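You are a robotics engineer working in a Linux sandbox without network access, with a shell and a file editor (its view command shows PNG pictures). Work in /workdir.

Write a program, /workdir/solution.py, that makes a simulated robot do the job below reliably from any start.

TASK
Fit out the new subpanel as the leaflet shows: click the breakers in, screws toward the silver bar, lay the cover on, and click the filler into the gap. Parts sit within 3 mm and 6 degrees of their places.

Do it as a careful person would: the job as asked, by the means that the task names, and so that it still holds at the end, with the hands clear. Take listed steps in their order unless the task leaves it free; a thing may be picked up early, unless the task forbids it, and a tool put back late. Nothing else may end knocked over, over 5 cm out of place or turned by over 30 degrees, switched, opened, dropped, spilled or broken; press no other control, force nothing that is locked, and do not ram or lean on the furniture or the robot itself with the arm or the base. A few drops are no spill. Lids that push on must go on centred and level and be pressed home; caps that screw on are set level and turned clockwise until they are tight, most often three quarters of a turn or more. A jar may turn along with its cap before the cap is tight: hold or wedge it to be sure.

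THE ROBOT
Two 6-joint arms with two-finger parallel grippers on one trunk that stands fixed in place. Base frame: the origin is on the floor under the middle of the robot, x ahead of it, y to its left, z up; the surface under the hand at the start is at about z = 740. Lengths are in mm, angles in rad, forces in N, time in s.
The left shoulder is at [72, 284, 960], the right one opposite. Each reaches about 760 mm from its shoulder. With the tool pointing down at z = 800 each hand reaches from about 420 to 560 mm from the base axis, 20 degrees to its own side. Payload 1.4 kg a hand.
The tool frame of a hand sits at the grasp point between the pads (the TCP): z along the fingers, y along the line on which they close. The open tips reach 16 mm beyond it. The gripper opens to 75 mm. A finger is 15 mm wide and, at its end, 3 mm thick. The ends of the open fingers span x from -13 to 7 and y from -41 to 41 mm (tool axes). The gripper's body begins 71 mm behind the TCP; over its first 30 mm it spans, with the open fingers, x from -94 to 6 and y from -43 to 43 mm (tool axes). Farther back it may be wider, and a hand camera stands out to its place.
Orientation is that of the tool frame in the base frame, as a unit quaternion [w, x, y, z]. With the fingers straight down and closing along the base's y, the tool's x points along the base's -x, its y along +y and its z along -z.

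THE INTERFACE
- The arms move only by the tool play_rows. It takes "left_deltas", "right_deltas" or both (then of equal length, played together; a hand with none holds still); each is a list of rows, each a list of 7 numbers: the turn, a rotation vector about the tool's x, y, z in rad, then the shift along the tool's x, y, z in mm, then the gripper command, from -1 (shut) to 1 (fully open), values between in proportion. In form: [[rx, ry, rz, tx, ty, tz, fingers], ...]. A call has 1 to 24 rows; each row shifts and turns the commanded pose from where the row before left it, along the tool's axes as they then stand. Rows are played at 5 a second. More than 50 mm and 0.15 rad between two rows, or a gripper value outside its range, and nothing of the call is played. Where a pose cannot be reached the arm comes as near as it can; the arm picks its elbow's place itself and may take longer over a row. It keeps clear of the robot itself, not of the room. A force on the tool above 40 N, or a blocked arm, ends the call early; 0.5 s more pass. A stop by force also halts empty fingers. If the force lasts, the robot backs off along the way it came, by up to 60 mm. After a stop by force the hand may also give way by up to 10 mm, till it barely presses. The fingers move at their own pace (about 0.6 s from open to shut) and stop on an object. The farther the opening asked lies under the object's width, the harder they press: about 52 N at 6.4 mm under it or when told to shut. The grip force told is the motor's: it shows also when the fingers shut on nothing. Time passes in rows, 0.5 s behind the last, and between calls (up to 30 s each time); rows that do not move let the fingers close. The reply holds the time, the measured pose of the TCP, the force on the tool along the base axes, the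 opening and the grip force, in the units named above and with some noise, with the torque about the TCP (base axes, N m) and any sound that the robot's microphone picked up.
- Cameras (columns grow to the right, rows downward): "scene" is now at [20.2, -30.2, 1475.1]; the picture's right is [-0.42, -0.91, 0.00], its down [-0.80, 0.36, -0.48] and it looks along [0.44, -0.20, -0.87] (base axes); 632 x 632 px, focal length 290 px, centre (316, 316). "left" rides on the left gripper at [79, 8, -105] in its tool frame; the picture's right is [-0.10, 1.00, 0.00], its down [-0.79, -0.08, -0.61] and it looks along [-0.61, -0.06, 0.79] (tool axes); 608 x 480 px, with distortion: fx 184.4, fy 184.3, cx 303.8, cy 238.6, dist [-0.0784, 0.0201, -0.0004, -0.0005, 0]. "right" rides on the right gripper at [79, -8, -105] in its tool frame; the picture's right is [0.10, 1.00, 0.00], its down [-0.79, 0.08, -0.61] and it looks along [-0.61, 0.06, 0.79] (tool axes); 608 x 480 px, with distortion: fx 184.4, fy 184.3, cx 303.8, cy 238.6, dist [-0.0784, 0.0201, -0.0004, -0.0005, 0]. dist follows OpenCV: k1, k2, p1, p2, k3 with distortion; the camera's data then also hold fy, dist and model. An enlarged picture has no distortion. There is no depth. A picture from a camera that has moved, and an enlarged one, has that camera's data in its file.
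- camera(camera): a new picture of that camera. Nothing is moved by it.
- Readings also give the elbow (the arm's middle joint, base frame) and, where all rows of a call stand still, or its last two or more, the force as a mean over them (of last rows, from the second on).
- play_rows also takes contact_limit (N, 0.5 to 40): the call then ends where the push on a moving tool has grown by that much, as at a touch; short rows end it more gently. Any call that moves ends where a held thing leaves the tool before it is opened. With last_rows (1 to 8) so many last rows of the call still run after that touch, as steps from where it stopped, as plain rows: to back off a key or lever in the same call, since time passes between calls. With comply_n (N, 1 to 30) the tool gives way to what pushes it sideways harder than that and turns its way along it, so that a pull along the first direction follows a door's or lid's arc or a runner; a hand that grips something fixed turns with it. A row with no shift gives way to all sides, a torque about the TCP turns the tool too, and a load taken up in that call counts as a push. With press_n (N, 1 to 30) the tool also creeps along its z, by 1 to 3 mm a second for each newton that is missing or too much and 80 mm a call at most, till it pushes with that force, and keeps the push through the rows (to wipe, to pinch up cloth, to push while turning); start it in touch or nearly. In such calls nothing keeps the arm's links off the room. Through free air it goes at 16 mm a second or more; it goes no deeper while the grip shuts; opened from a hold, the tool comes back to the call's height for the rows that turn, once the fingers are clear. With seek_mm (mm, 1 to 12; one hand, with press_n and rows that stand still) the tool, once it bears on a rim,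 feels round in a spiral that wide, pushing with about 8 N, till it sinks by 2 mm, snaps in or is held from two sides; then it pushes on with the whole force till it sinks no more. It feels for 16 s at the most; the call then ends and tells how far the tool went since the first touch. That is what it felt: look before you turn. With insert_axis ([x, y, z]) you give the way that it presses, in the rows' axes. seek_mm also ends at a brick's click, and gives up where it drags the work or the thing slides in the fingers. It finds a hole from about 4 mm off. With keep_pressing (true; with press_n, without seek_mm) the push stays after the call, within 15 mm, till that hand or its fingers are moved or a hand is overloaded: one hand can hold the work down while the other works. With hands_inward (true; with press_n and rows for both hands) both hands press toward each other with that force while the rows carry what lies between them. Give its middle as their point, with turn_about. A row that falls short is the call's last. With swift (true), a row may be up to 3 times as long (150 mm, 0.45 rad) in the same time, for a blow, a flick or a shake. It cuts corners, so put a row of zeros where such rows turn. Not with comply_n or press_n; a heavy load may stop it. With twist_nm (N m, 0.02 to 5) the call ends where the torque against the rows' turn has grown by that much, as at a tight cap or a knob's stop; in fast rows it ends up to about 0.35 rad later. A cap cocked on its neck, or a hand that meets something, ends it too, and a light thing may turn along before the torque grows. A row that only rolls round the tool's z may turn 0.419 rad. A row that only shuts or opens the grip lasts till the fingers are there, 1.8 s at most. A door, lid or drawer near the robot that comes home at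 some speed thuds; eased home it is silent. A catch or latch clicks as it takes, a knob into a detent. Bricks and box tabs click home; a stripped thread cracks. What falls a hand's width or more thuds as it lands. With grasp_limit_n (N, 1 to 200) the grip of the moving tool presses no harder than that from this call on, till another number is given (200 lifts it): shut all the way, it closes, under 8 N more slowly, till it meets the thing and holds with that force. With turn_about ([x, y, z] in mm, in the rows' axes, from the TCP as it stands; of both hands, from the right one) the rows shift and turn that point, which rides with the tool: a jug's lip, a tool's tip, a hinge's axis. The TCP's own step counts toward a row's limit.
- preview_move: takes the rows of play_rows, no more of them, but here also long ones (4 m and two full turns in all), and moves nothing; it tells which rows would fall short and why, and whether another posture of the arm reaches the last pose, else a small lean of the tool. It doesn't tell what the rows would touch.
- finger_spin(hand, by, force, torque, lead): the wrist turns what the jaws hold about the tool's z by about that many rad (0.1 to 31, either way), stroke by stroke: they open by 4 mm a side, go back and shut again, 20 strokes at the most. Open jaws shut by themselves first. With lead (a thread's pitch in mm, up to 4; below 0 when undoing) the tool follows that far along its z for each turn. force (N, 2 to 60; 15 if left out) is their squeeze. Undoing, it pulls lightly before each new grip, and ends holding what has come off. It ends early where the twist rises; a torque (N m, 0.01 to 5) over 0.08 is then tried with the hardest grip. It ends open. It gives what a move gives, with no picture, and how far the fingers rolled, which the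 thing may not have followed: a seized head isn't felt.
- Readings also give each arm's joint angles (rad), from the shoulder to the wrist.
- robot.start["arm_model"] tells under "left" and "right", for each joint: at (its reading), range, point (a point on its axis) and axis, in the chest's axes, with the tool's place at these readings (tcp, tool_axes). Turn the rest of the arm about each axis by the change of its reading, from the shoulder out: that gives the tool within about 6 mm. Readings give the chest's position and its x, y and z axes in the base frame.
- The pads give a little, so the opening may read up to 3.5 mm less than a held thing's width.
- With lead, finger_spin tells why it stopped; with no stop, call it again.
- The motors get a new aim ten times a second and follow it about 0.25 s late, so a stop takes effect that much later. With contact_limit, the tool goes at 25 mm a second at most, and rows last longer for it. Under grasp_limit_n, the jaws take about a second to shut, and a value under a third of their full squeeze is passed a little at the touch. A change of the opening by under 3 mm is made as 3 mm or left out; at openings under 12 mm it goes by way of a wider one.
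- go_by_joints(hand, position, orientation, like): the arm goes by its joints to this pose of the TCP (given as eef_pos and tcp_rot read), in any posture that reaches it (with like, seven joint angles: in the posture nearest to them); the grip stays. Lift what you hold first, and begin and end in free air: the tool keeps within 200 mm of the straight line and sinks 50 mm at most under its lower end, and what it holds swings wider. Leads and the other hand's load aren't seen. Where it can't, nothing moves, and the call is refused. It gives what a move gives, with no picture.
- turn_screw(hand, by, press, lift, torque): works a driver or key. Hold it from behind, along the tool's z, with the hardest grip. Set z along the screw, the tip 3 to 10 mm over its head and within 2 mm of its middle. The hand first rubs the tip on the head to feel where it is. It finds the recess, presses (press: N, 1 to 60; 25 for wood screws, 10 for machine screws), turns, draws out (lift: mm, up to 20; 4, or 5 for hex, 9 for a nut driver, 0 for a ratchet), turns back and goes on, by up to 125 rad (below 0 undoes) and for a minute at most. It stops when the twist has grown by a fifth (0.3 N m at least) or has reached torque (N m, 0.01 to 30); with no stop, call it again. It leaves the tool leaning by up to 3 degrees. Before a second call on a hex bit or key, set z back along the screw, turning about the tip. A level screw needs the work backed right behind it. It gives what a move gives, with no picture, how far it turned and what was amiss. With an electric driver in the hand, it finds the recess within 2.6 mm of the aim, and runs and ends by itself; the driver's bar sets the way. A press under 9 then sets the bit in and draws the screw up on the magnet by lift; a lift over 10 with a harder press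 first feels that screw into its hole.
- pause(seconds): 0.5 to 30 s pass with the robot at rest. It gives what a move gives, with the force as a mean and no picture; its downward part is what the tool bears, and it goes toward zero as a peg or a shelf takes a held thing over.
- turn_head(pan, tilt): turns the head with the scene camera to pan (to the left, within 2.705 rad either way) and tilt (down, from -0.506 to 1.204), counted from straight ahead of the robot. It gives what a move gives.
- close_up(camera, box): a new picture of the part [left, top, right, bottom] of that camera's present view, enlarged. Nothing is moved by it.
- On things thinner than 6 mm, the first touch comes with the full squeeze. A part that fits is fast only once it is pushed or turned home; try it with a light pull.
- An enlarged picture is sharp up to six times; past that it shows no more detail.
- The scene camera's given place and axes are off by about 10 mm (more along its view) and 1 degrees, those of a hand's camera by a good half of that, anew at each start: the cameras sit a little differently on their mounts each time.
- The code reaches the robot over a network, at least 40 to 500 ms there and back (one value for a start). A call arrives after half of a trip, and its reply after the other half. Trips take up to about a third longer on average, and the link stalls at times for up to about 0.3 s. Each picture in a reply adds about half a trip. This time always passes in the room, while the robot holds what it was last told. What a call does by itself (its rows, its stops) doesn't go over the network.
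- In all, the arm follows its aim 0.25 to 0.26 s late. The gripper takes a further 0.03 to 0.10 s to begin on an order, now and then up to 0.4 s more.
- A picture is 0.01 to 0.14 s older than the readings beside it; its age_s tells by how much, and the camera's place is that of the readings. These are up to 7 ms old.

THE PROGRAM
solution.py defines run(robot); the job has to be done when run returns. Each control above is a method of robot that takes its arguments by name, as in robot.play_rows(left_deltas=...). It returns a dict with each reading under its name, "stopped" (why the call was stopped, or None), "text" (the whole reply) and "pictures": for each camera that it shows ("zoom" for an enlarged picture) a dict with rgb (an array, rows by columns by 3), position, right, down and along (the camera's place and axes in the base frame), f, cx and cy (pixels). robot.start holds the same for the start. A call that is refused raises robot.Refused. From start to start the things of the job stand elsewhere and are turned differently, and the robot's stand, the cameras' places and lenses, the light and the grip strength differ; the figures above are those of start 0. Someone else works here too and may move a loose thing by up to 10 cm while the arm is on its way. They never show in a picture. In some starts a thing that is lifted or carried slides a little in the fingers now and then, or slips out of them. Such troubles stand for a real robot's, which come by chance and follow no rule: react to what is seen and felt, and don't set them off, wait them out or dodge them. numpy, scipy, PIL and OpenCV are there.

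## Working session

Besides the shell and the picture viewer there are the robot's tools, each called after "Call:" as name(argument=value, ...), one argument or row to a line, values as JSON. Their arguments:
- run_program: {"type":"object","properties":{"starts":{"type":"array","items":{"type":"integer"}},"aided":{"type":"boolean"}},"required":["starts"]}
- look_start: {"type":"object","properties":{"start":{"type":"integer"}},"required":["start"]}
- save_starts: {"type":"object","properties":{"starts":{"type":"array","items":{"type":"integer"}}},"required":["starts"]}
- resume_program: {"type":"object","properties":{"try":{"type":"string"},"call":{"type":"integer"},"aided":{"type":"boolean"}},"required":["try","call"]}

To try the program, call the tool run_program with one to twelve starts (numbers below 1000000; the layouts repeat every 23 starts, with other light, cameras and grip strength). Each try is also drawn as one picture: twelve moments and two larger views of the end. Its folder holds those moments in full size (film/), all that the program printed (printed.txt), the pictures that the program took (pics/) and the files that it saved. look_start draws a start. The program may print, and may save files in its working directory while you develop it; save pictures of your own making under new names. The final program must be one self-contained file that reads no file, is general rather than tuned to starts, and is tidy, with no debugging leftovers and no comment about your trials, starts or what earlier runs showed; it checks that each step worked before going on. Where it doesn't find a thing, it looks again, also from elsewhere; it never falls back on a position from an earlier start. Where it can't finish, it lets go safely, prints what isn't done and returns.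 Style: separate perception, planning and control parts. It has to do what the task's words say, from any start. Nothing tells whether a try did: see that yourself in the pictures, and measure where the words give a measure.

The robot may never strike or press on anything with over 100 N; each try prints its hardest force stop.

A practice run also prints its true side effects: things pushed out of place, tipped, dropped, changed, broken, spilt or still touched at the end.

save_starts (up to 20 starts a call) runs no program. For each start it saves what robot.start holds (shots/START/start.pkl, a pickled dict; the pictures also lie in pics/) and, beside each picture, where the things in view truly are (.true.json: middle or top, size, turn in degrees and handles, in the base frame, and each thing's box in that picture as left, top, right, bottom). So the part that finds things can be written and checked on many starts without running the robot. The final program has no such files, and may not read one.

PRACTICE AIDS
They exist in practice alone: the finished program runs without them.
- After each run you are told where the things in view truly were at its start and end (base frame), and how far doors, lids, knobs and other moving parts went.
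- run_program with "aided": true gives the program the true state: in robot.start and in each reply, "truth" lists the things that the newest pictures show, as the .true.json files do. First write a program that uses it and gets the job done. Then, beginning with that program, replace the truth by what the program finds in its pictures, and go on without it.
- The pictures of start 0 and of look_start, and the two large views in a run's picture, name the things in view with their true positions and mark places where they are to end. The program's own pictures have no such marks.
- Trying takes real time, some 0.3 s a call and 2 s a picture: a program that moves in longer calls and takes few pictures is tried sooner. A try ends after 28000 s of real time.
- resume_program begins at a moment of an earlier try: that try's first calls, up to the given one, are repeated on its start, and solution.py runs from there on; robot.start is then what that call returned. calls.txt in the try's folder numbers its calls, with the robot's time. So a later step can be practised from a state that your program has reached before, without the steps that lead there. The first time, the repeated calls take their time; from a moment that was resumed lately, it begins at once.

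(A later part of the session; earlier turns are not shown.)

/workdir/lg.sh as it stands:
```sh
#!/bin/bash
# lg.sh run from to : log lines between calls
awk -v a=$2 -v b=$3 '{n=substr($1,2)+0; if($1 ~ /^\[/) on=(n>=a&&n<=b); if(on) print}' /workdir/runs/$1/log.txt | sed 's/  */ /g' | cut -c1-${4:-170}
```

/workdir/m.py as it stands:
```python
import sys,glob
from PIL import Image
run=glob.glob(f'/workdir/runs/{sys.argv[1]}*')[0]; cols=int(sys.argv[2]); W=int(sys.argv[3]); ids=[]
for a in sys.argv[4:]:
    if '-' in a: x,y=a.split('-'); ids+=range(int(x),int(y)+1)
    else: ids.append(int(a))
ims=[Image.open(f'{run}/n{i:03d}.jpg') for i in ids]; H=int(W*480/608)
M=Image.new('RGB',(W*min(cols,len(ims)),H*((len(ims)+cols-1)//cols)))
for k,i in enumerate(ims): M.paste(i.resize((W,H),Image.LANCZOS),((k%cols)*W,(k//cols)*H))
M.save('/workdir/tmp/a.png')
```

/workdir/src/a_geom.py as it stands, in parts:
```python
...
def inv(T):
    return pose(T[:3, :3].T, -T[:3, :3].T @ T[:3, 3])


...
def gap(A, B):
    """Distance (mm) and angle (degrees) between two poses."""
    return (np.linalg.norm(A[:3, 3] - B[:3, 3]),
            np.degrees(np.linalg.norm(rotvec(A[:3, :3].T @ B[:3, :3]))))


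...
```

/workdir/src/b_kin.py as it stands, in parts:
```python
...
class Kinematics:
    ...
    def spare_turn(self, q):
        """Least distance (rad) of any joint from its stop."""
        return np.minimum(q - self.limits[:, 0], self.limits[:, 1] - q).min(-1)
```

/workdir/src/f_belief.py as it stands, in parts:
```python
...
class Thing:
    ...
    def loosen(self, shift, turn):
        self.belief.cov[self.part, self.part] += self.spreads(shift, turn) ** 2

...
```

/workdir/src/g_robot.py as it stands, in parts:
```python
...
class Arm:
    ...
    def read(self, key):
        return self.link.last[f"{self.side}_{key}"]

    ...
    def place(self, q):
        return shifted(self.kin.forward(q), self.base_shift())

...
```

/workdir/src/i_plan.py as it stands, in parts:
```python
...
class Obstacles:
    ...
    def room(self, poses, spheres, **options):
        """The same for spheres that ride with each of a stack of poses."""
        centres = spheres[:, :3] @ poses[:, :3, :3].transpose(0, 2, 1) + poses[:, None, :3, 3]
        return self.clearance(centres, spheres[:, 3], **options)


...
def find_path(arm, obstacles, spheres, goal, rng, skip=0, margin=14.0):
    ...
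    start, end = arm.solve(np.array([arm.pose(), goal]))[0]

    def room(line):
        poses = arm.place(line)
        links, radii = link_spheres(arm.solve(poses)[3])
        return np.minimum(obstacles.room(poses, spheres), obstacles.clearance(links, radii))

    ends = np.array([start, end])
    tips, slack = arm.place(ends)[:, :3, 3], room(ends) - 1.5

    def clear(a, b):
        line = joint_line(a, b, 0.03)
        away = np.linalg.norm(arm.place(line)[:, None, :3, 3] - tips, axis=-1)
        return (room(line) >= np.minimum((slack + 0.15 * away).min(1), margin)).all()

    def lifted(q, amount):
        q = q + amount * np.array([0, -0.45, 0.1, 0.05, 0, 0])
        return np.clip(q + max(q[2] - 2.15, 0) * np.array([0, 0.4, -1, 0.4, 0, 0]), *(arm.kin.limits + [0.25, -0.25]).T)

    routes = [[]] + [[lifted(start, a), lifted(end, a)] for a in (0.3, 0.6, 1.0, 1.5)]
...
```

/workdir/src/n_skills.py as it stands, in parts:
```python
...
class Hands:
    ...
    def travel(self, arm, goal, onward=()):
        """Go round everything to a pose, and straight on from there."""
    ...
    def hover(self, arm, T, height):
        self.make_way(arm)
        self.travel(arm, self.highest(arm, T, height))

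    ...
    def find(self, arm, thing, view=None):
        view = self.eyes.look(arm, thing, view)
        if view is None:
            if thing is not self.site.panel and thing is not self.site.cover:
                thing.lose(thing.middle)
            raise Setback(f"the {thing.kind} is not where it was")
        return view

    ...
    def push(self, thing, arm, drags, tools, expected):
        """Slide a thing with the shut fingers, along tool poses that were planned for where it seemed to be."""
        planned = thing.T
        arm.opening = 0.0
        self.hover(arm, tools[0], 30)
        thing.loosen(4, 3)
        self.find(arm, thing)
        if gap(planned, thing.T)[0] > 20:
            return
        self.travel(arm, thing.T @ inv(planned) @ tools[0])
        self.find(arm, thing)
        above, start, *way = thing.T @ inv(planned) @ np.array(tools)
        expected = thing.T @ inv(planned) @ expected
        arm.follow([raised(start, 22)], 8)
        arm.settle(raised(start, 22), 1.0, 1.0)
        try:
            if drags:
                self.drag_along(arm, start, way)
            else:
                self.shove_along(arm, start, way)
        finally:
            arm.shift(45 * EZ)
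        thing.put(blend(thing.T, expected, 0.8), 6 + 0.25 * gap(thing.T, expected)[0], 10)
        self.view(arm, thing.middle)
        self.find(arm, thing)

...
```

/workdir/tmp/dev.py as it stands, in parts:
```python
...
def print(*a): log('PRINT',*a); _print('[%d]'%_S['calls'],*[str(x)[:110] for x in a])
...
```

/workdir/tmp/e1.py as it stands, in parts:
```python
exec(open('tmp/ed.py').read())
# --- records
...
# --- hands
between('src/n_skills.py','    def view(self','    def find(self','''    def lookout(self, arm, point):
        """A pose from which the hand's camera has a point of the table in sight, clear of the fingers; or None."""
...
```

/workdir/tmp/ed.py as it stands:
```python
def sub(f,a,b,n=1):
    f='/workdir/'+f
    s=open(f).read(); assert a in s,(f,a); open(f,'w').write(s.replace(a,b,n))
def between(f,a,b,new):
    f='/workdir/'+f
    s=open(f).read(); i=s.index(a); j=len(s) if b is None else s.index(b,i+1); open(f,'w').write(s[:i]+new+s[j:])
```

```bash
cd /workdir; python - <<'E'
exec(open('tmp/ed.py').read())
sub('src/n_skills.py','''        self.hover(arm, tools[0], 30)
        thing.loosen(4, 3)
        self.find(arm, thing)
        if gap(planned, thing.T)[0] > 20:
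            return
        self.travel(arm, thing.T @ inv(planned) @ tools[0])
        self.find(arm, thing)
''','''        as_planned = lambda: np.all(np.less(gap(planned, thing.T), 20))
        self.hover(arm, tools[0], 30)
        thing.loosen(4, 3)
        self.find(arm, thing)
        if as_planned():
            self.travel(arm, thing.T @ inv(planned) @ tools[0])
            self.find(arm, thing)
        if not as_planned():
            return
''')
sub('src/i_plan.py','''    tips, slack = arm.place(ends)[:, :3, 3], room(ends) - 1.5
''','''    tips, slack = arm.place(ends)[:, :3, 3], room(ends) - 1.5
    if slack[1] < -8 or gap(arm.place(end), goal)[0] > 20 or arm.kin.spare_turn(end) < -0.15:
        return None
''')
E
cat src/k_survey.py; ./lg.sh 046_start26 0 60 250
```

```text
# ======================================================================================
# Perception: searching the table
# ======================================================================================

def plan_view(tiles):
    """Enlarged pictures joined into one that looks straight down, a pixel to a millimetre of table."""
    eye, width, height = tiles[0].T[:3, 3], 1700, 950
    picture = {"f": eye[2] - TABLE, "cx": 700 - eye[1], "cy": 1100 - eye[0], "position": eye,
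               "right": -EY, "down": -EX, "along": -EZ, "rgb": np.zeros((height, width, 3), np.uint8)}
    plan = View(picture)
    total, weight = np.zeros((height, width, 3), np.float32), np.full((height, width), 1e-6, np.float32)
    for tile in tiles:
        corners = np.float32(tile.centre + cells((-100, 100), (-100, 100)))
        warp = cv2.getPerspectiveTransform(corners, np.float32(plan.project(tile.on_plane(corners, TABLE))))
        ramp = lambda n: np.minimum(np.arange(n), np.arange(n)[::-1]).astype(np.float32) ** 2
        feather = cv2.warpPerspective(np.minimum.outer(ramp(tile.height), ramp(tile.width)), warp, (width, height))
        total += feather[..., None] * cv2.warpPerspective(tile.rgb, warp, (width, height), flags=cv2.INTER_CUBIC)
        weight += feather
    return View({**picture, "rgb": (total / weight[..., None]).astype(np.uint8)})


def distinct(points, distance):
    """Indices of the points that lie apart from all earlier ones."""
    kept = []
    for k, point in enumerate(points):
        if all(np.linalg.norm((point - points[j])[:2]) > distance for j in kept):
            kept.append(k)
    return kept


def cells(xs, ys):
    return list(itertools.product(xs, ys))


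class Survey:
    """One search of a plan view. What is accounted for is erased, so that the rest stands out."""

    NEAREST, POOR, GOOD = 200, 0.48, 0.62

    def __init__(self, eyes, sensor, picture, plan, small_cells, span):
        self.eyes, self.sensor, self.picture, self.view = eyes, sensor, picture, plan
        self.coarse, self.fine = EdgeMaps(plan, 5), EdgeMaps(plan, 3)
        self.small_cells, self.span = small_cells, span

    @classmethod
    def of_table(cls, eyes, head, arms):
        plan = plan_view(head.tiles())
        head.aim(plan)
        survey = cls(eyes, head, plan, plan, cells((280, 490, 700), range(-800, 600, 200)), 120)
        for arm in arms:
            survey.erase(padded(apply(arm.pose(), hand_spheres(OPEN)[:, :3]), 45))
        return survey

    @classmethod
    def of_spot(cls, eyes, arm, point):
        picture, steps = eyes.shoot(arm, point[None], 190), np.array([-100, 0, 100])
        survey = cls(eyes, arm, picture, plan_view([picture]), cells(point[0] + steps, point[1] + steps), 60)
        for side in np.split(apply(picture.tool, hand_spheres(arm.read("finger_gap"))[:2 * len(FINGER), :3]), 2):
            survey.erase(padded(side, 8))
        for thing in eyes.things:
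            if thing.anchor is not None:
                survey.erase(padded(thing.corners, 2))
        return survey

    def erase(self, points):
        self.coarse.erase(points)
        self.fine.erase(points)

    def screens(self):
        return self.eyes.screens(self.sensor, self.picture, None)

    def confirm(self, thing):
        """Whether a thing is where it is believed to be."""
        if self.eyes.look(self.sensor, thing, self.picture) is None:
            return False
        self.erase(padded(thing.corners, 0 if isinstance(thing, Breaker) else 3))
        return True

    def sweep(self, maps, shape, rest, headings, centres, span):
        """Likely poses of a shape round some spots of the table, best first."""
        found = []
        for x, y in centres:
            poses = [shifted(spun(rest, shape.middle, h), [x, y, 0]) for h in headings]
            found += maps.best_shifts(shape, poses, span, None, EZ)[:5]
        poses = [T for _, T in sorted(found, key=lambda f: -f[0])]
        return [poses[k] for k in distinct([apply(T, shape.middle) for T in poses], 30)]

    def polish(self, shape, poses, span):
        """The best fit on the table near any of some poses."""
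        solids = self.screens()
        fits = [fit_shape(self.view, shape, T, freedom((8, 8, 1.5), (0.5, 0.5, 5)), (7, 4, 3), solids)
                for _, T in self.fine.best_shifts(shape, poses, span, solids, EZ)[:2]]
        if not fits:
            return 0.0, poses[0]
        fit = max(fits, key=lambda f: f.score)
        turn = twist_between(poses[0], fit.T, np.zeros(3))
        level = spun(poses[0], shape.middle, heading(rot(turn[3:])[:, 0]))
        return fit.quality, shifted(level, (apply(fit.T, shape.middle) - apply(level, shape.middle)) * [1, 1, 0])

    def find_large(self, thing):
        rest = pose(None, TABLE * EZ)
        poses = self.sweep(self.coarse, thing.shape, rest, range(0, 360, 6), cells((400, 680), range(-800, 600, 300)), 180)
        turns = [a + b for a in (0, -4, -2, 2, 4) for b in (0, 180)]
        fits = [self.polish(thing.shape, [spun(T, thing.shape.middle, a) for a in turns], 25) for T in poses[:4]]
        inner = thing.shape.middle + 0.6 * (thing.shape.corners - thing.shape.middle)
        fits = [(score, T) for score, T in fits if all(self.eyes.is_free(point) for point in apply(T, inner))]
        if fits:
            self.adopt(thing, max(fits, key=lambda f: f[0])[1])

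    def find_leaflet(self, thing):
        rest = pose(rot_z(-90) @ rot_x(64), TABLE * EZ)
        poses = self.sweep(self.coarse, thing.shape, rest, range(-18, 19, 3), cells([750], range(-800, 600, 300)), 180)
        fits = [self.polish(thing.shape, [spun(T, thing.shape.middle, a) for a in (0, -2, 2)], 25) for T in poses[:4]]
        score, T = max(fits, key=lambda f: f[0])
        if score > 0.35:
            thing.put(T, 20, 3)
            self.erase(thing.corners)

    def adopt(self, thing, T):
        thing.put(T, 20, 5)
        thing.forget()
        if not self.confirm(thing):
            thing.lose()

    def small_fits(self, shapes, rests, limit):
        """For likely spots one after the other, the best score, shape and pose."""
        lists = [self.sweep(self.fine, shapes[0], resting(shapes[0], R), range(0, 360, 15), self.small_cells, self.span)
                 for R in rests[:2]]
        spots = [apply(T, shapes[0].middle) for rank in itertools.zip_longest(*lists) for T in rank if T is not None]
        spots = [spot for spot in spots if spot[0] > self.NEAREST]
        for k in distinct(spots, 25)[:limit]:
            guesses = []
            for shape, R in itertools.product(shapes, rests):
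                poses = [spun(resting(shape, R, spots[k]), shape.middle, h) for h in range(0, 360, 12)]
                guesses += [(score, shape, T) for score, T in self.fine.best_shifts(shape, poses, 36, None, EZ)[:1]]
            best = sorted(guesses, key=lambda g: -g[0])[:3]
            fits = [(*self.polish(shape, [spun(T @ end, shape.middle, a) for a in (0, -5, 5)], 9), shape)
                    for score, shape, T in best if score > 0.2 for end in (np.eye(4), HALF_TURN)]
            fits = [(score, T, shape) for score, T, shape in fits if self.eyes.is_free(apply(T, shape.middle))]
            if fits:
                yield max(fits, key=lambda f: f[0])

    def find_breakers(self, breakers):
        """Find as many breakers as are missing and tell their kinds apart. Gives those in doubt."""
        shapes, found = sorted({b.shape for b in breakers}, key=lambda s: s.blocks[0].half[0]), []
        solids, doubtful = self.screens(), []
        for score, T, shape in self.small_fits(shapes, (ON_SIDE, UPRIGHT, ON_END), 70):
            twin, twin_score = best_twin(self.view, shape, T, solids)
            if twin_score > score + 0.02:
                score, T = max((score, T), self.polish(shape, [T @ twin], 6), key=lambda f: f[0])
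            if score > self.POOR:
                found = sorted(found + [(score, T, shape)], key=lambda f: -f[0])
                found = [found[k] for k in distinct([apply(T, s.middle) for _, T, s in found], 35)][:len(breakers)]
            if score > self.GOOD:
                middle = apply(T, shape.middle)
                self.erase(middle + 0.9 * (apply(T, shape.corners) - middle))
            if sum(f[0] > self.GOOD for f in found) == len(breakers):
                break
        costs = [colour_misfits(self.view, shape, T, solids)[b.kind] + 9 * (shape is not b.shape)
                 for _, T, shape in found for b in breakers]
        for i, k in zip(*linear_sum_assignment(np.reshape(costs, (len(found), len(breakers))))):
            score, T, shape = found[i]
            self.adopt(breakers[k], resting(breakers[k].shape, T[:3, :3], apply(T, shape.middle)))
            if score < self.GOOD:
                doubtful.append(breakers[k])
        return doubtful

    def find_filler(self, filler):
        solids, best = self.screens(), (self.POOR, None)
        for score, T, shape in self.small_fits([filler.shape], (UPRIGHT, ON_SIDE, UPSIDE_DOWN, ON_HANDLE), 60):
            body, ground = body_tones(self.view, shape, T, solids)
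            if np.mean(body - ground) < -0.3 and score > best[0]:
                best = (score, T)
            if best[0] > self.GOOD + 0.05:
                break
        if best[1] is not None:
            self.adopt(filler, best[1])
        return [filler] if best[0] < self.GOOD else []

    def find_small(self, things):
        """Find some breakers and the filler. Gives those that were found but are in doubt."""
        breakers = [t for t in things if isinstance(t, Breaker)]
        doubtful = self.find_breakers(breakers) if breakers else []
        for thing in things:
            if thing.kind == "filler":
                doubtful += self.find_filler(thing)
        return [t for t in doubtful if t.anchor is not None]
[0 0] STEP prepare real 1
[11 9] look head panel #0 sc 0.72 least 0.72 merit 0.71 moved [ 0.7 -0.1 -4. ] 1.0deg 
[11 9] look head cover #0 sc 0.58 least 0.58 merit 0.57 moved [ 0.3 0.2 -3.4] 0.1deg 
[11 9] PRINT Setback: not found: leaflet, filler, double, twenty, fifteen, ground fault, twenty, fifteen, fifteen, twenty
[20 20] look head panel #0 sc 0.72 least 0.72 merit 0.71 moved [-0. 0. 0.3] 0.3deg 
[20 20] look head cover #0 sc 0.59 least 0.59 merit 0.58 moved [ 0.2 0.1 -0.4] 0.3deg 
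[20 20] look head ground fault #0 sc 0.87 least 0.87 merit 0.87 moved [0.1 0.1 0.1] 0.1deg sure 0.1 0.37 
[20 20] look head fifteen #0 sc 0.80 least 0.80 merit 0.79 moved [-0.1 0.1 -0.7] 0.1deg sure 0.3 0.29 
[20 20] look head double #0 sc 0.79 least 0.79 merit 0.79 moved [-0.3 -0.8 -0.2] 0.1deg sure 0.2 0.22 
[20 20] look head fifteen #0 sc 0.78 least 0.78 merit 0.78 moved [ 0.3 -0.3 -0.4] 0.1deg sure 0.4 0.20 
[20 20] look head twenty #0 sc 0.74 least 0.74 merit 0.74 moved [-0.1 -0.3 0.1] 0.2deg sure 0.4 0.15 
[20 20] look head fifteen #0 sc 0.69 least 0.69 merit 0.69 moved [ 0.3 -0.3 -0.1] 0.1deg sure 0.3 0.07 
[20 20] look head twenty #0 sc 0.66 least 0.66 merit 0.66 moved [ 0.9 -0.6 0.1] 0.1deg sure 0.4 0.25 
[20 20] look head twenty #0 sc 0.63 least 0.63 merit 0.63 moved [-0. -0.2 0.1] 0.1deg sure 0.5 0.28 
[20 20] look head filler #0 sc 0.68 least 0.67 merit 0.68 moved [-0. 0. -0.] 0.5deg 
[20 20] survey [('lea', [880, -130]), ('pan', [590, -44]), ('cov', [794, 360]), ('fil', [430, -551]), ('dou', [402, 426]), ('twe', [534, 197]), ('fif', [533, -514]), ('gro', [314, 202]), ('twe', [609, -331]), ('fif', [386, -400]), ('fif', [477, -268]
[24 43] mount left True [-1.5 -1.3 4.6] 0.2
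[25 43] look left panel #1 sc 0.75 least 0.75 merit 0.73 moved [-12.8 -7.3 -15.2] 3.6deg 
[28 48] look left panel #2 sc 0.76 least 0.76 merit 0.76 moved [ 0.4 -0.6 -2.1] 0.2deg 
[34 64] mount right True [-1. 8.8 8.7] 0.3
[35 64] look right panel #3 sc 0.73 least 0.73 merit 0.71 moved [-12. -15.4 -2.2] 4.5deg 
[37 67] look right panel #4 sc 0.78 least 0.78 merit 0.78 moved [ 3.4 -0.8 -2.1] 0.6deg 
[37 67] STEP make_panel_handy real 135
[37 67] push right panel [590.9 -49.8 774.5] -> [477.4 -41.8 774.5] at [ -6.1 -86.2 58.8]
[39 73] look right panel #5 sc 0.76 least 0.76 merit 0.76 moved [-1.1 2.1 0.2] 0.4deg 
[41 75] look right panel #6 sc 0.75 least 0.75 merit 0.75 moved [-0.8 -0.3 0. ] 0.2deg 
[49 82] feel left 0.9 [1.8, 0.5, 0.6]
[56 93] bear 0.0 [5.6, 1.6, 2.3] [-0.03, 0.09, 0.06] 
[57 94] bear 0.0 [-3.4, -2.9, 0.4] [0.03, -0.09, 0.05] 
```

```bash
cd /workdir; grep -E "STEP|pick|set_down|push |drag |PRINT|install|look_near|look_for|!" runs/046_start28/log.txt | grep -v "heard: snap" | cut -c1-150
```

```text
[0 0] STEP prepare real 1
[29 65] STEP make_panel_handy real 123
[29 65] STEP fit_breaker10 real 127
[29 65]   pick left twenty H/231 [369.9  66.7 752.6]
[38 85]   pick left twenty H/231 [368.8  63.5 752.6]
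[53 106]   set_down left [360.   95.2 752.6] [1. 0. 0.]
[65 122]   pick left twenty N+45/171 [357.8  95.  752.6]
[77 139]   set_down left [360.   95.2 777.5] [0. 0. 1.]
[92 160]   pick right twenty N-58/130 [359.7  94.7 777.5]
[111 188]   install right twenty N-58/130
[147 229] STEP secure real 256
[147 229] STEP fit_breaker9 real 256
[158 236]   pick right fifteen N+58/152 [ 483.8 -550.7  752.6]
[168 256]   set_down right [ 360.  -534.8  777.5] [0. 0. 1.]
[185 279]   pick right fifteen N-12/118 [ 362.1 -535.3  777.5]
[200 298]   install right fifteen N-12/118
[236 342] STEP secure real 368
[236 342] STEP fit_breaker8 real 368
[247 349]   pick right fifteen N+58/152 [ 383.9 -690.8  752.6]
[263 375]   set_down right [ 360.  -579.8  777.5] [0. 0. 1.]
[277 395]   pick right fifteen N-12/118 [ 360.6 -579.2  777.5]
[291 413]   install right fifteen N-12/118
[329 459] STEP secure real 471
[329 459] STEP fit_breaker6 real 471
[340 466]   pick right twenty H/145 [ 479.2 -441.2  752.6]
[354 490]   set_down right [ 360.  -579.8  752.6] [1. 0. 0.]
[366 505]   pick right twenty N+45/171 [ 362.4 -581.9  752.6]
[381 525]   set_down right [ 360.  -579.8  777.5] [0. 0. 1.]
[399 548]   pick right twenty N+0/139 [ 359.3 -580.6  777.5]
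[409 562]   install right twenty N+0/139
[445 604] STEP secure real 611
[445 604] STEP fit_breaker5 real 611
[456 610]   pick left ground fault H/231 [513.3 186.  752.6]
[471 638]   set_down left [360.   95.2 752.6] [1. 0. 0.]
[482 652]   pick right ground fault N+45/171 [369.8  88.7 752.6]
[498 677]   set_down right [ 360.  -579.8  777.5] [0. 0. 1.]
[516 704]   pick right ground fault N-12/118 [ 363.4 -582.8  777.5]
[527 718]   install right ground fault N-12/118
[562 761] STEP secure real 748
[562 761] STEP fit_breaker4 real 748
[573 767]   pick right fifteen H/196 [ 531.1 -661.   752.6]
[587 793]   set_down right [ 360.  -579.8  752.6] [1. 0. 0.]
[600 813]   pick right fifteen N+45/171 [ 360.4 -581.1  752.6]
[615 833]   set_down right [ 360.  -579.8  777.5] [0. 0. 1.]
[632 855]   pick right fifteen N-12/118 [ 361.2 -576.3  777.5]
[645 870]   install right fifteen N-12/118
[680 913] STEP secure real 885
[680 913] STEP fit_breaker3 real 885
[691 920]   pick left twenty H/145 [505.9   3.8 752.6]
[705 947]   set_down left [360.   50.2 752.6] [1. 0. 0.]
[716 964]   pick right twenty N+45/171 [360.8  50.  752.6]
[732 990]   set_down right [ 360.  -579.8  777.5] [0. 0. 1.]
[746 1013]   pick right twenty N-12/118 [ 360.7 -579.2  777.5]
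[763 1033]   install right twenty N-12/118
[802 1079] STEP secure real 1034
[802 1079] STEP fit_breaker1.5 real 1035
[813 1086]   pick left double N+90/209 [487.4 263.8 765.2]
[824 1105]   set_down left [360.   50.2 765.2] [1. 0. 0.]
[837 1126]   pick left double N+58/130 [359.3  49.7 765.2]
[850 1139]   set_down left [360.   50.2 777.5] [0. 0. 1.]
[868 1164]   pick right double N+0/148 [362.6  47.2 777.5]
[887 1197]   install right double N+0/148
[924 1240] STEP secure real 1180
[924 1240] STEP lay_cover real 1180
[935 1246]   push left cover [772.2 155.1 750.6] -> [760.6 107.5 750.6] at [-166.  -103.4    9.4]
[954 1278]   push left cover [767.9 142.6 750.6] -> [758.9  96.2 750.6] at [-166.2 -103.2    9.4]
[974 1302]   push left cover [766.8 128.5 750.6] -> [760.7  94.8 750.7] at [-166.   -95.8    9.6]
[994 1325]   push left cover [763.5  89.1 750.7] -> [726.3 163.9 750.7] at [-111.5   22.4   13.2]
[1016 1355]   push left cover [734.4 155.7 750.7] -> [653.3 151.7 750.7] at [-63.9  12.4  13.3]
[1039 1386]   push left cover [673.1 147.3 750.7] -> [584.4 132.2 750.7] at [ 8.7  7.2 13.9]
[1063 1416]   pick left cover N-33/108 [594.9 132.  750.7]
[1078 1433]   set_down left [360.   95.2 750.6] [0. 0. 1.]
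[1092 1452]   pick right cover N-12/119 [360.7  93.9 750.6]
[1110 1481]   install right cover N-12/119
[1140 1516] STEP fit_filler real 1409
[1151 1522]   drag right filler [ 716.7 -604.   749.9] -> [ 660.3 -583.5  749.9] at [-0.2  2.9 28.8]
[1188 1568]   drag right filler [ 709.9 -600.3  749.9] -> [ 653.5 -579.8  749.9] at [-0.1  2.9 28.8]
[1226 1611]   drag right filler [ 707.1 -597.7  749.9] -> [ 650.7 -577.2  749.9] at [-0.1  2.9 28.8]
[1268 1657]   drag right filler [ 703.5 -597.8  749.9] -> [ 647.1 -577.3  749.9] at [-0.1  2.9 28.8]
[1308 1703]   drag right filler [ 700.4 -596.4  749.9] -> [ 644.  -575.9  749.9] at [-0.1  2.9 28.8]
[1342 1743]   drag right filler [ 697.3 -595.9  749.9] -> [ 641.  -575.4  749.9] at [-0.1  2.9 28.8]
[1379 1784]   drag right filler [ 694.4 -594.   749.9] -> [ 638.  -573.5  749.9] at [-0.1  2.6 29. ]
[1415 1825]   drag right filler [ 689.8 -592.6  749.9] -> [ 633.4 -572.1  749.9] at [-0.1  2.9 28.8]
[1452 1867]   drag right filler [ 686.3 -590.7  749.9] -> [ 630.  -570.2  749.9] at [-0.   2.9 28.8]
[1490 1910]   drag right filler [ 682.8 -589.8  749.9] -> [ 626.4 -569.3  749.9] at [-0.   2.9 28.8]
[1524 1949]   drag right filler [ 678.7 -586.5  749.9] -> [ 622.3 -566.   749.9] at [-1.4  3.  29. ]
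[1557 1985]   drag right filler [ 676.7 -586.7  749.8] -> [ 620.3 -566.2  749.8] at [-1.4  2.9 29. ]
[1589 2021]   drag right filler [ 674.3 -585.2  749.8] -> [ 617.9 -564.7  749.8] at [ 1.3  2.3 29. ]
[1622 2058]   drag right filler [ 677.7 -590.4  749.8] -> [ 621.3 -569.8  749.8] at [-1.8  2.8 29. ]
[1654 2093]   drag right filler [ 676.4 -589.9  749.8] -> [ 620.  -569.4  749.8] at [-1.8  2.7 29. ]
[1686 2128]   drag right filler [ 674.9 -589.5  749.8] -> [ 618.5 -569.   749.8] at [ 1.   2.5 29. ]
[1718 2163]   drag right filler [ 672.1 -587.2  749.8] -> [ 615.8 -566.7  749.8] at [-1.8  2.7 29. ]
[1748 2197]   drag right filler [ 665.6 -582.6  749.8] -> [ 609.2 -562.   749.8] at [-1.8  2.7 29. ]
[1782 2234]   drag right filler [ 670.6 -586.1  749.9] -> [ 614.2 -565.6  749.9] at [ 0.9  2.5 29. ]
[1818 2273]   drag right filler [ 667.9 -584.5  749.9] -> [ 611.5 -564.   749.9] at [-1.9  2.7 29. ]
[1852 2310]   drag right filler [ 668.6 -585.2  749.9] -> [ 612.2 -564.6  749.9] at [-1.9  2.6 29. ]
[1886 2346]   drag right filler [ 668.2 -584.9  749.9] -> [ 611.8 -564.4  749.9] at [ 0.8  2.5 29. ]
[1919 2382]   drag right filler [ 667.1 -583.2  749.9] -> [ 610.7 -562.7  749.9] at [-2.   2.6 29. ]
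[1953 2418]   drag right filler [ 661.8 -580.8  749.9] -> [ 605.4 -560.3  749.9] at [-2.   2.6 29. ]
[1987 2456]   drag right filler [ 658.3 -578.9  749.9] -> [ 601.9 -558.4  749.9] at [-2.   2.6 29. ]
[2015 2489]   drag right filler [ 658.1 -579.2  749.9] -> [ 601.8 -558.6  749.9] at [-2.   2.6 29. ]
[2049 2526]   drag right filler [ 658.5 -577.9  749.9] -> [ 602.1 -557.3  749.9] at [-1.9  2.6 29. ]
[2082 2562]   drag right filler [ 654.2 -577.6  749.9] -> [ 597.8 -557.1  749.9] at [-2.   2.6 29. ]
[2115 2599]   drag right filler [ 653.8 -577.5  749.9] -> [ 597.4 -557.   749.9] at [ 0.8  2.2 29.3]
[2145 2633]   drag right filler [ 653.9 -577.4  749.9] -> [ 597.5 -556.9  749.9] at [ 0.8  2.2 29.3]
[2176 2667] PRINT Setback: cannot get a good hold of the filler
[2186 2673]   drag right filler [ 654.7 -577.4  749.9] -> [ 598.3 -556.9  749.9] at [-2.   2.6 29. ]
[2220 2717]   drag right filler [ 653.  -577.9  749.9] -> [ 596.6 -557.4  749.9] at [-2.   2.6 29. ]
[2251 2751]   pick right filler N+45/49 [ 650.  -576.3  749.9]
[2266 2771]   set_down right [ 360.  -579.8  749.9] [0. 0. 1.]
[2279 2791]   pick right filler N+0/78 [ 359.6 -582.8  749.9]
[2293 2807]   install right filler N+0/78
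[2352 2870] STEP secure real 2317
[2352 2870] STEP clear_hands real 2318
[2354 2875] PRINT The subpanel is fitted out.
[2354 2875] PRINT FINISHED real 2320
```

```bash
cd /workdir; ./lg.sh 046_start28 1151 1270 200; grep -h -A8 "drag .* filler" runs/0[23]*/log.txt | grep -E "drag|pushed" | cut -c1-140 | tail -30
```

```text
[1151 1522] look head leaflet #180 sc 0.82 least 0.82 merit 0.82 moved [ 0. -0. -0.1] 0.1deg 
[1151 1522] look head panel #180 sc 0.66 least 0.66 merit 0.61 moved [ 1.2 -0.9 -1.3] 0.5deg 
[1151 1522] look head filler #180 sc 0.78 least 0.78 merit 0.78 moved [ 0. -0. -0.] 0.1deg 
[1151 1522] survey [('lea', [848, -302]), ('pan', [447, -222]), ('fil', [717, -604])]
[1151 1522] drag right filler [ 716.7 -604. 749.9] -> [ 660.3 -583.5 749.9] at [-0.2 2.9 28.8]
[1154 1532] look right filler #181 sc 0.66 least 0.66 merit 0.65 moved [-1.4 1.7 -2.7] 0.7deg 
[1156 1533] look right filler #182 sc 0.62 least 0.58 merit 0.60 moved [1.1 2.2 0.8] 0.4deg 
[1172 1550] feel left -10.2 [-7.8, 2.6, 9.2]
[1181 1558] bear 0.0 [1.0, -1.1, 2.9] [0.18, 0.17, 0.07] 
[1182 1559] bear -1.0 [-1.0, -0.4, 1.0] [0.16, 0.13, 0.06] 
[1183 1560] bear -1.0 [-2.4, 0.8, 5.1] [0.14, 0.11, 0.01] 
[1184 1561] bear -1.0 [0.0, 0.1, -2.5] [-0.03, -0.07, 0.04] 
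[1188 1568] look right filler #183 sc 0.70 least 0.70 merit 0.68 moved [ 39.9 -15.9 -0.2] 1.7deg 
[1188 1568] pushed to [ 709.9 -600.3 749.9] 56
[1188 1568] drag right filler [ 709.9 -600.3 749.9] -> [ 653.5 -579.8 749.9] at [-0.1 2.9 28.8]
[1191 1574] look right filler #184 sc 0.64 least 0.64 merit 0.63 moved [ 4.5 2.6 -1.6] 0.8deg 
[1193 1576] look right filler #185 sc 0.63 least 0.58 merit 0.63 moved [-0.4 -0.1 0.4] 0.4deg 
[1211 1593] feel left -10.3 [-3.4, 0.4, 8.5]
[1220 1602] bear 0.0 [1.2, 0.2, 4.3] [0.33, 0.34, 0.09] 
[1221 1603] bear -1.0 [4.8, -1.7, -1.5] [0.05, 0.09, -0.03] 
[1226 1611] look right filler #186 sc 0.68 least 0.68 merit 0.67 moved [ 39.1 -17.2 -0.5] 0.9deg 
[1226 1611] pushed to [ 707.1 -597.7 749.9] 57
[1226 1611] drag right filler [ 707.1 -597.7 749.9] -> [ 650.7 -577.2 749.9] at [-0.1 2.9 28.8]
[1229 1618] look right filler #187 sc 0.56 least 0.56 merit 0.54 moved [ 4.1 -1.6 -2.9] 1.5deg 
[1231 1619] look right filler #188 sc 0.56 least 0.56 merit 0.53 moved [-1.6 0.7 2.3] 0.9deg 
[1250 1638] feel left -12.3 [-4.3, 1.6, 9.9]
[1262 1649] bear 0.0 [-7.9, 3.0, 9.8] [0.41, 0.41, 0.14] 
[1263 1650] bear -1.0 [-0.2, 0.7, 1.9] [-0.09, 0.01, -0.04] 
[1264 1651] bear -1.0 [2.0, -1.2, 0.1] [0.05, 0.02, 0.0] 
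[1268 1657] look right filler #189 sc 0.68 least 0.68 merit 0.66 moved [ 42.1 -15.9 -0.3] 1.2deg 
[1268 1657] pushed to [ 703.5 -597.8 749.9] 56
[1268 1657] drag right filler [ 703.5 -597.8 749.9] -> [ 647.1 -577.3 749.9] at [-0.1 2.9 28.8]
[86 165]   drag right filler [ 721.4 -607.9  749.9] -> [ 665.1 -587.4  749.9] at [-2.5  2.1 29. ]
```

```bash
cd /workdir; grep -E "drag |push |pushed" runs/046*/log.txt runs/03[01]*/log.txt | grep -v "046_start28.*\[\(1[2-9]\|2\)[0-9][0-9]*[0-9] " | cut -c6-150 | python -c "
import sys,re
last=None
for l in sys.stdin:
    if 'pushed to' in l and last:
        n=lambda s:[float(x) for x in s.split()]
        a,b=[n(x) for x in re.findall(r'\[([-\d. ]+)\]',last)[1:3]]
        c=n(re.findall(r'\[([-\d. ]+)\]',l)[1])
        import numpy as np
        a,b,c=map(np.array,(a,b,c))
        print(last.split('/')[0],last.split(']')[1].split('[')[0].strip(),'from',a[:2].round(),'want %.0f got %.0f'%(np.linalg.norm(b-a),(c-a)@(b-a)/np.linalg.norm(b-a)))
        last=None
    else: last=l
" | grep -v panel
```

```text
046_start11 push left cover from [746. 174.] want 89 got 85
046_start11 push left cover from [664. 152.] want 90 got 88
046_start23 drag right fifteen from [ 630. -698.] want 100 got 91
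046_start23 push left cover from [738.  90.] want 90 got 88
046_start23 drag right filler from [ 495. -790.] want 60 got 61
046_start24 push left cover from [757. 350.] want 78 got 59
046_start24 push left cover from [701. 330.] want 87 got 84
046_start24 push left cover from [637. 383.] want 90 got 79
046_start25 push left cover from [685. 149.] want 90 got 79
046_start26 push left cover from [795. 354.] want 85 got 64
046_start26 push left cover from [742. 318.] want 90 got 84
046_start26 push left cover from [666. 356.] want 89 got 92
046_start28 push left cover from [772. 155.] want 49 got 13
046_start28 push left cover from [768. 143.] want 47 got 14
046_start28 push left cover from [767. 128.] want 34 got 39
046_start28 push left cover from [764.  89.] want 84 got 73
046_start28 push left cover from [734. 156.] want 81 got 62
046_start28 push left cover from [673. 147.] want 90 got 80
046_start28 drag right filler from [ 717. -604.] want 60 got 8
046_start31 drag right twenty from [ 602. -268.] want 99 got 90
046_start31 push left cover from [742. 110.] want 87 got 87
046_start31 push left cover from [686. 176.] want 90 got 82
046_start32 drag right twenty from [ 735. -344.] want 100 got 95
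046_start32 drag right twenty from [ 640. -346.] want 100 got 103
046_start32 push left cover from [775. 361.] want 90 got 84
046_start32 push left cover from [691. 368.] want 88 got 92
030_start2 push left cover from [692. 161.] want 90 got 82
030_start4 push left cover from [744. 292.] want 90 got 86
030_start6 push left cover from [779. 347.] want 83 got 67
030_start6 push left cover from [712. 353.] want 90 got 80
030_start7 drag right fifteen from [ 692. -439.] want 100 got 87
030_start7 drag right fifteen from [ 606. -438.] want 100 got 96
030_start7 push left cover from [697. 342.] want 90 got 84
```

```bash
cd /workdir; ls runs/046_start28/film; grep -A12 "drag right filler" runs/046_start23/log.txt | cut -c1-150 | head -14;  grep -B1 -A7 "drag right filler" runs/0[0-3]*/log.txt | cut -c1-170 | head -30; cat src/d_parts.py | sed -n 1,103p; python m.py 046_start28 3 500 181 182 183 184 185 186
```

```text
00_0s.png
01_80s.png
02_169s.png
03_275s.png
04_423s.png
05_656s.png
06_999s.png
07_1233s.png
08_1519s.png
09_1867s.png
10_2545s.png
11_2875s.png
[958 1444]   drag right filler [ 494.9 -790.5  749.9] -> [ 448.9 -751.9  749.9] at [ 0.1 -2.9 28.8]
[961 1456]     look right filler #152 sc 0.70 least 0.70 merit 0.69 moved [-4.4 -3.1  0.7] 1.2deg   
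[963 1458]     look right filler #153 sc 0.66 least 0.66 merit 0.65 moved [-1.7 -0.5  0.7] 0.1deg   
[978 1476]     feel left -10.1 [0.8, -0.4, 5.7]
[991 1492]       bear 0.0 [2.0, -0.6, 1.9] [-0.12, -0.1, -0.02] 
[992 1493]       bear -1.0 [-0.3, 1.0, 1.2] [-0.05, -0.03, -0.02] 
[993 1494]       bear -1.0 [1.3, -2.1, 0.0] [-0.1, -0.07, -0.12] 
[998 1503]     look right filler #154 sc 0.63 least 0.63 merit 0.62 moved [-6.8  8.9  1.1] 0.7deg   
[998 1503]   pushed to [ 449.3 -750.3  749.9] -177
[998 1503]   pick right filler N-35/46 [ 449.3 -750.3  749.9]
[1000 1506]     look right filler #155 sc 0.75 least 0.75 merit 0.75 moved [ 1.  -2.6 -0.7] 0.7deg   T:[-13.  -6.] tilt0 
[1003 1510]     look right filler #156 sc 0.70 least 0.70 merit 0.68 moved [-2.3 -2.9  0.1] 0.5deg   
[1011 1520]     opening 0 -> 11.0 [3.7, -3.0, 1.0]
runs/026_start5/log.txt-[86 165] STEP <lambda> real 112
runs/026_start5/log.txt:[86 165]   drag right filler [ 721.4 -607.9  749.9] -> [ 665.1 -587.4  749.9] at [-2.5  2.1 29. ]
runs/026_start5/log.txt-[91 182]     look right filler #10 sc 0.62 least 0.51 merit 0.60 moved [-1.3  2.  -3.4] 1.8deg   
runs/026_start5/log.txt-[93 184]     look right filler #11 sc 0.57 least 0.43 merit 0.55 moved [2.1 1.9 0.5] 0.5deg   
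runs/026_start5/log.txt-[94 186]       at [ 711.7 -599.1  794.7] want [ 712.1 -598.5  795.3] [-10.8, 3.5, 2.5]
runs/026_start5/log.txt-[106 199]     feel left -7.4 [-6.1, 2.0, 8.7]
runs/026_start5/log.txt-[107 200]       at [ 706.7 -596.4  767.1] want [ 705.  -595.8  766.4] [7.3, -2.6, 1.6]
runs/026_start5/log.txt-[108 202]       at [ 698.7 -592.6  767.2] want [ 698.  -593.2  765.2] [8.0, -2.6, 1.3]
runs/026_start5/log.txt-[109 203]       at [ 692.1 -590.6  766.8] want [ 691.  -590.5  765.2] [5.4, -1.7, 2.0]
# ======================================================================================
# The parts of the job, each in its own frame (z up from its base)
# ======================================================================================

TABLE = 740.0
PITCH, HALF_FIN = 25.4, 0.5
SLOT_FLOOR, SLOT_LINE = 17.0, 15.0
LEAFLET = {1.5: "double", 3: "twenty", 4: "fifteen", 5: "ground fault", 6: "twenty",
           8: "fifteen", 9: "fifteen", 10: "twenty"}
GAP_SLOT = 7
UPRIGHT, ON_SIDE, ON_END, UPSIDE_DOWN, ON_HANDLE = np.eye(3), rot_y(90), rot_x(90), rot_x(180), rot_y(129)


def sym(half):
    return (-half, half)


def slot_x(number):
    return (number - 5.5) * PITCH


def resting(shape, R, spot=(0, 0)):
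    """The pose in which a shape, turned by R, rests on the table with its middle over a spot."""
    middle, lowest = R @ shape.middle, (shape.corners @ R.T)[:, 2].min()
    return pose(R, [spot[0] - middle[0], spot[1] - middle[1], TABLE - lowest])


def levelled(shape, T):
    """The pose flat on the table that T is close to, or None."""
    up = np.round(T[2, :3])
    if np.abs(up).sum() != 1:
        return None
    level = resting(shape, T[:3, :3] @ rot(np.cross(up, T[2, :3])), apply(T, shape.middle))
    return level if gap(T, level)[1] < 4 and abs((apply(T, shape.middle) - apply(level, shape.middle))[2]) < 12 else None


def tipped(shape, ups):
    """For each way that may be up in a shape's frame, the way that is up once it has rolled to rest on the table."""
    corners = shape.corners - np.average([b.middle for b in shape.blocks], 0, [b.half.prod() for b in shape.blocks])
    for _ in range(120):
        lowest = corners[(ups @ corners.T).argmin(1)]
        ups = unit(ups + 0.02 * unit(lowest - ups * np.sum(ups * lowest, 1, keepdims=True)))
    return ups


def panel_shape():
    """x runs from slot 1 to slot 10, y from the silver bar to the copper bar."""
    X, Y, H, wall = 152.9, 100.3, 69.0, 1.5
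    blocks = [Block(sym(X), (-Y, wall - Y), (0, H)), Block(sym(X), (Y - wall, Y), (0, H)),
              Block((-X, wall - X), sym(Y), (0, H)), Block((X - wall, X), sym(Y), (0, H)),
              Block(sym(X), sym(Y), (0, 2), trust=0),
              Block(sym(132), (-28, 56), (2, SLOT_FLOOR), trust=0),
              Block(sym(131), (-30, -25.9), (2, 27), trust=0), Block(sym(131), (55.8, 60), (2, 27), trust=0),
              Block(sym(100.2), (-76.1, -64.1), (2, 15.2), trust=0.7)]
    blocks += [Block((x - 10.9, x + 10.9), (62.3, 85.9), (2, 27.2), trust=0.7) for x in (-40, 40)]
    marks = patch(sym(125.2), (32.8, 51.1), SLOT_FLOOR + 0.1, tint=(3, 1, 0))
    for number in range(1, 11):
        x = slot_x(number)
        marks += patch((x - 10.8, x + 10.8), (-14.1, 16), SLOT_FLOOR + 0.1, tint=(1, 1, 1))
        blocks.append(Block((x - HALF_FIN, x + HALF_FIN), (34.7, 49.2), (SLOT_FLOOR, 28.8), trust=0.6))
    return Shape(blocks, marks, 5.0)


def breaker_shape(half):
    """x across the poles, y from the screw end to the notched end."""
    blocks = [Block(sym(half), sym(38), (0, 52), bevel=(0.2, 1.2, 0.2)),
              Block(sym(half), sym(21), (52, 64), bevel=(0.4, 1.2, 0.2)),
              Block(sym(half - 6), (-7.4, 1.4), (64, 75), bevel=0.4)]
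    marks = []
    for x in ([0] if half < 20 else sym(PITCH / 2)):
        marks += patch((x - 4.5, x + 4.5), -38.05, (29, 39), side=-1)
    return Shape(blocks, marks, 3.0)


def cover_shape():
    """Laid out like the panel beneath it."""
    X, near, far, wall, plate, top = 131.4, -8.9, 39.4, 1.5, 9.5, 21.3
    blocks = [Block(sym(157), (-105, near + wall), (0, plate)), Block(sym(157), (far - wall, 105), (0, plate)),
              Block((-157, wall - X), sym(105), (0, plate)), Block((X - wall, 157), sym(105), (0, plate)),
              Block(sym(X), (near, near + wall), (plate, top)), Block(sym(X), (far - wall, far), (plate, top)),
              Block((-X, wall - X), (near, far), (plate, top)), Block((X - wall, X), (near, far), (plate, top))]
    return Shape(blocks, patch(sym(86), (-89, -27), plate + 0.1, tint=(1, 0.6, -1.5), trust=1.5), 5.0)


def filler_shape():
    return Shape([Block(sym(12.4), sym(20.9), (0, 10), bevel=(1, 1, 0), trust=0.6), Block(sym(12.4), sym(25), (10, 11.7)),
                  Block(sym(6), sym(12.8), (11.7, 19.7), bevel=0.3, trust=0.5)], spacing=2.0)


def leaflet_shape():
    """The sheet lies in the plane z = 0, with its stand behind it."""
    return Shape([Block(sym(212), (0, 300), (-100, 0), trust=0)], patch(sym(212), (0, 300), 0.1, tint=(1, 1, 1)), 6.0)


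def finger_outline(opening):
    """The fingers' outline as the hand's own camera sees it, in the tool frame."""
    line = np.array([(-45.6, 2.13, -34.76), (-16.27, 0.15, -2.26), (-5.81, -0.08, 8.32), (-1.94, -0.08, 11.88),
                     (7.59, 0.04, 12.31), (7.96, 2.83, 13.19), (8.03, 7.83, -14.9), (8.3, 14.47, -31.33),
                     (7.74, 20.87, -45.55)]) + [0, opening / 2, 0]
    facing = np.array([0.6, 0, -0.8])
    marks = [(a * flip, b * flip, facing, 1.0, np.zeros(3))
             for flip in ([1, 1, 1], [1, -1, 1]) for a, b in zip(line, line[1:])]
    return Shape([Block(sym(1), sym(1), (500, 501), trust=0)], marks, 1.5)
```

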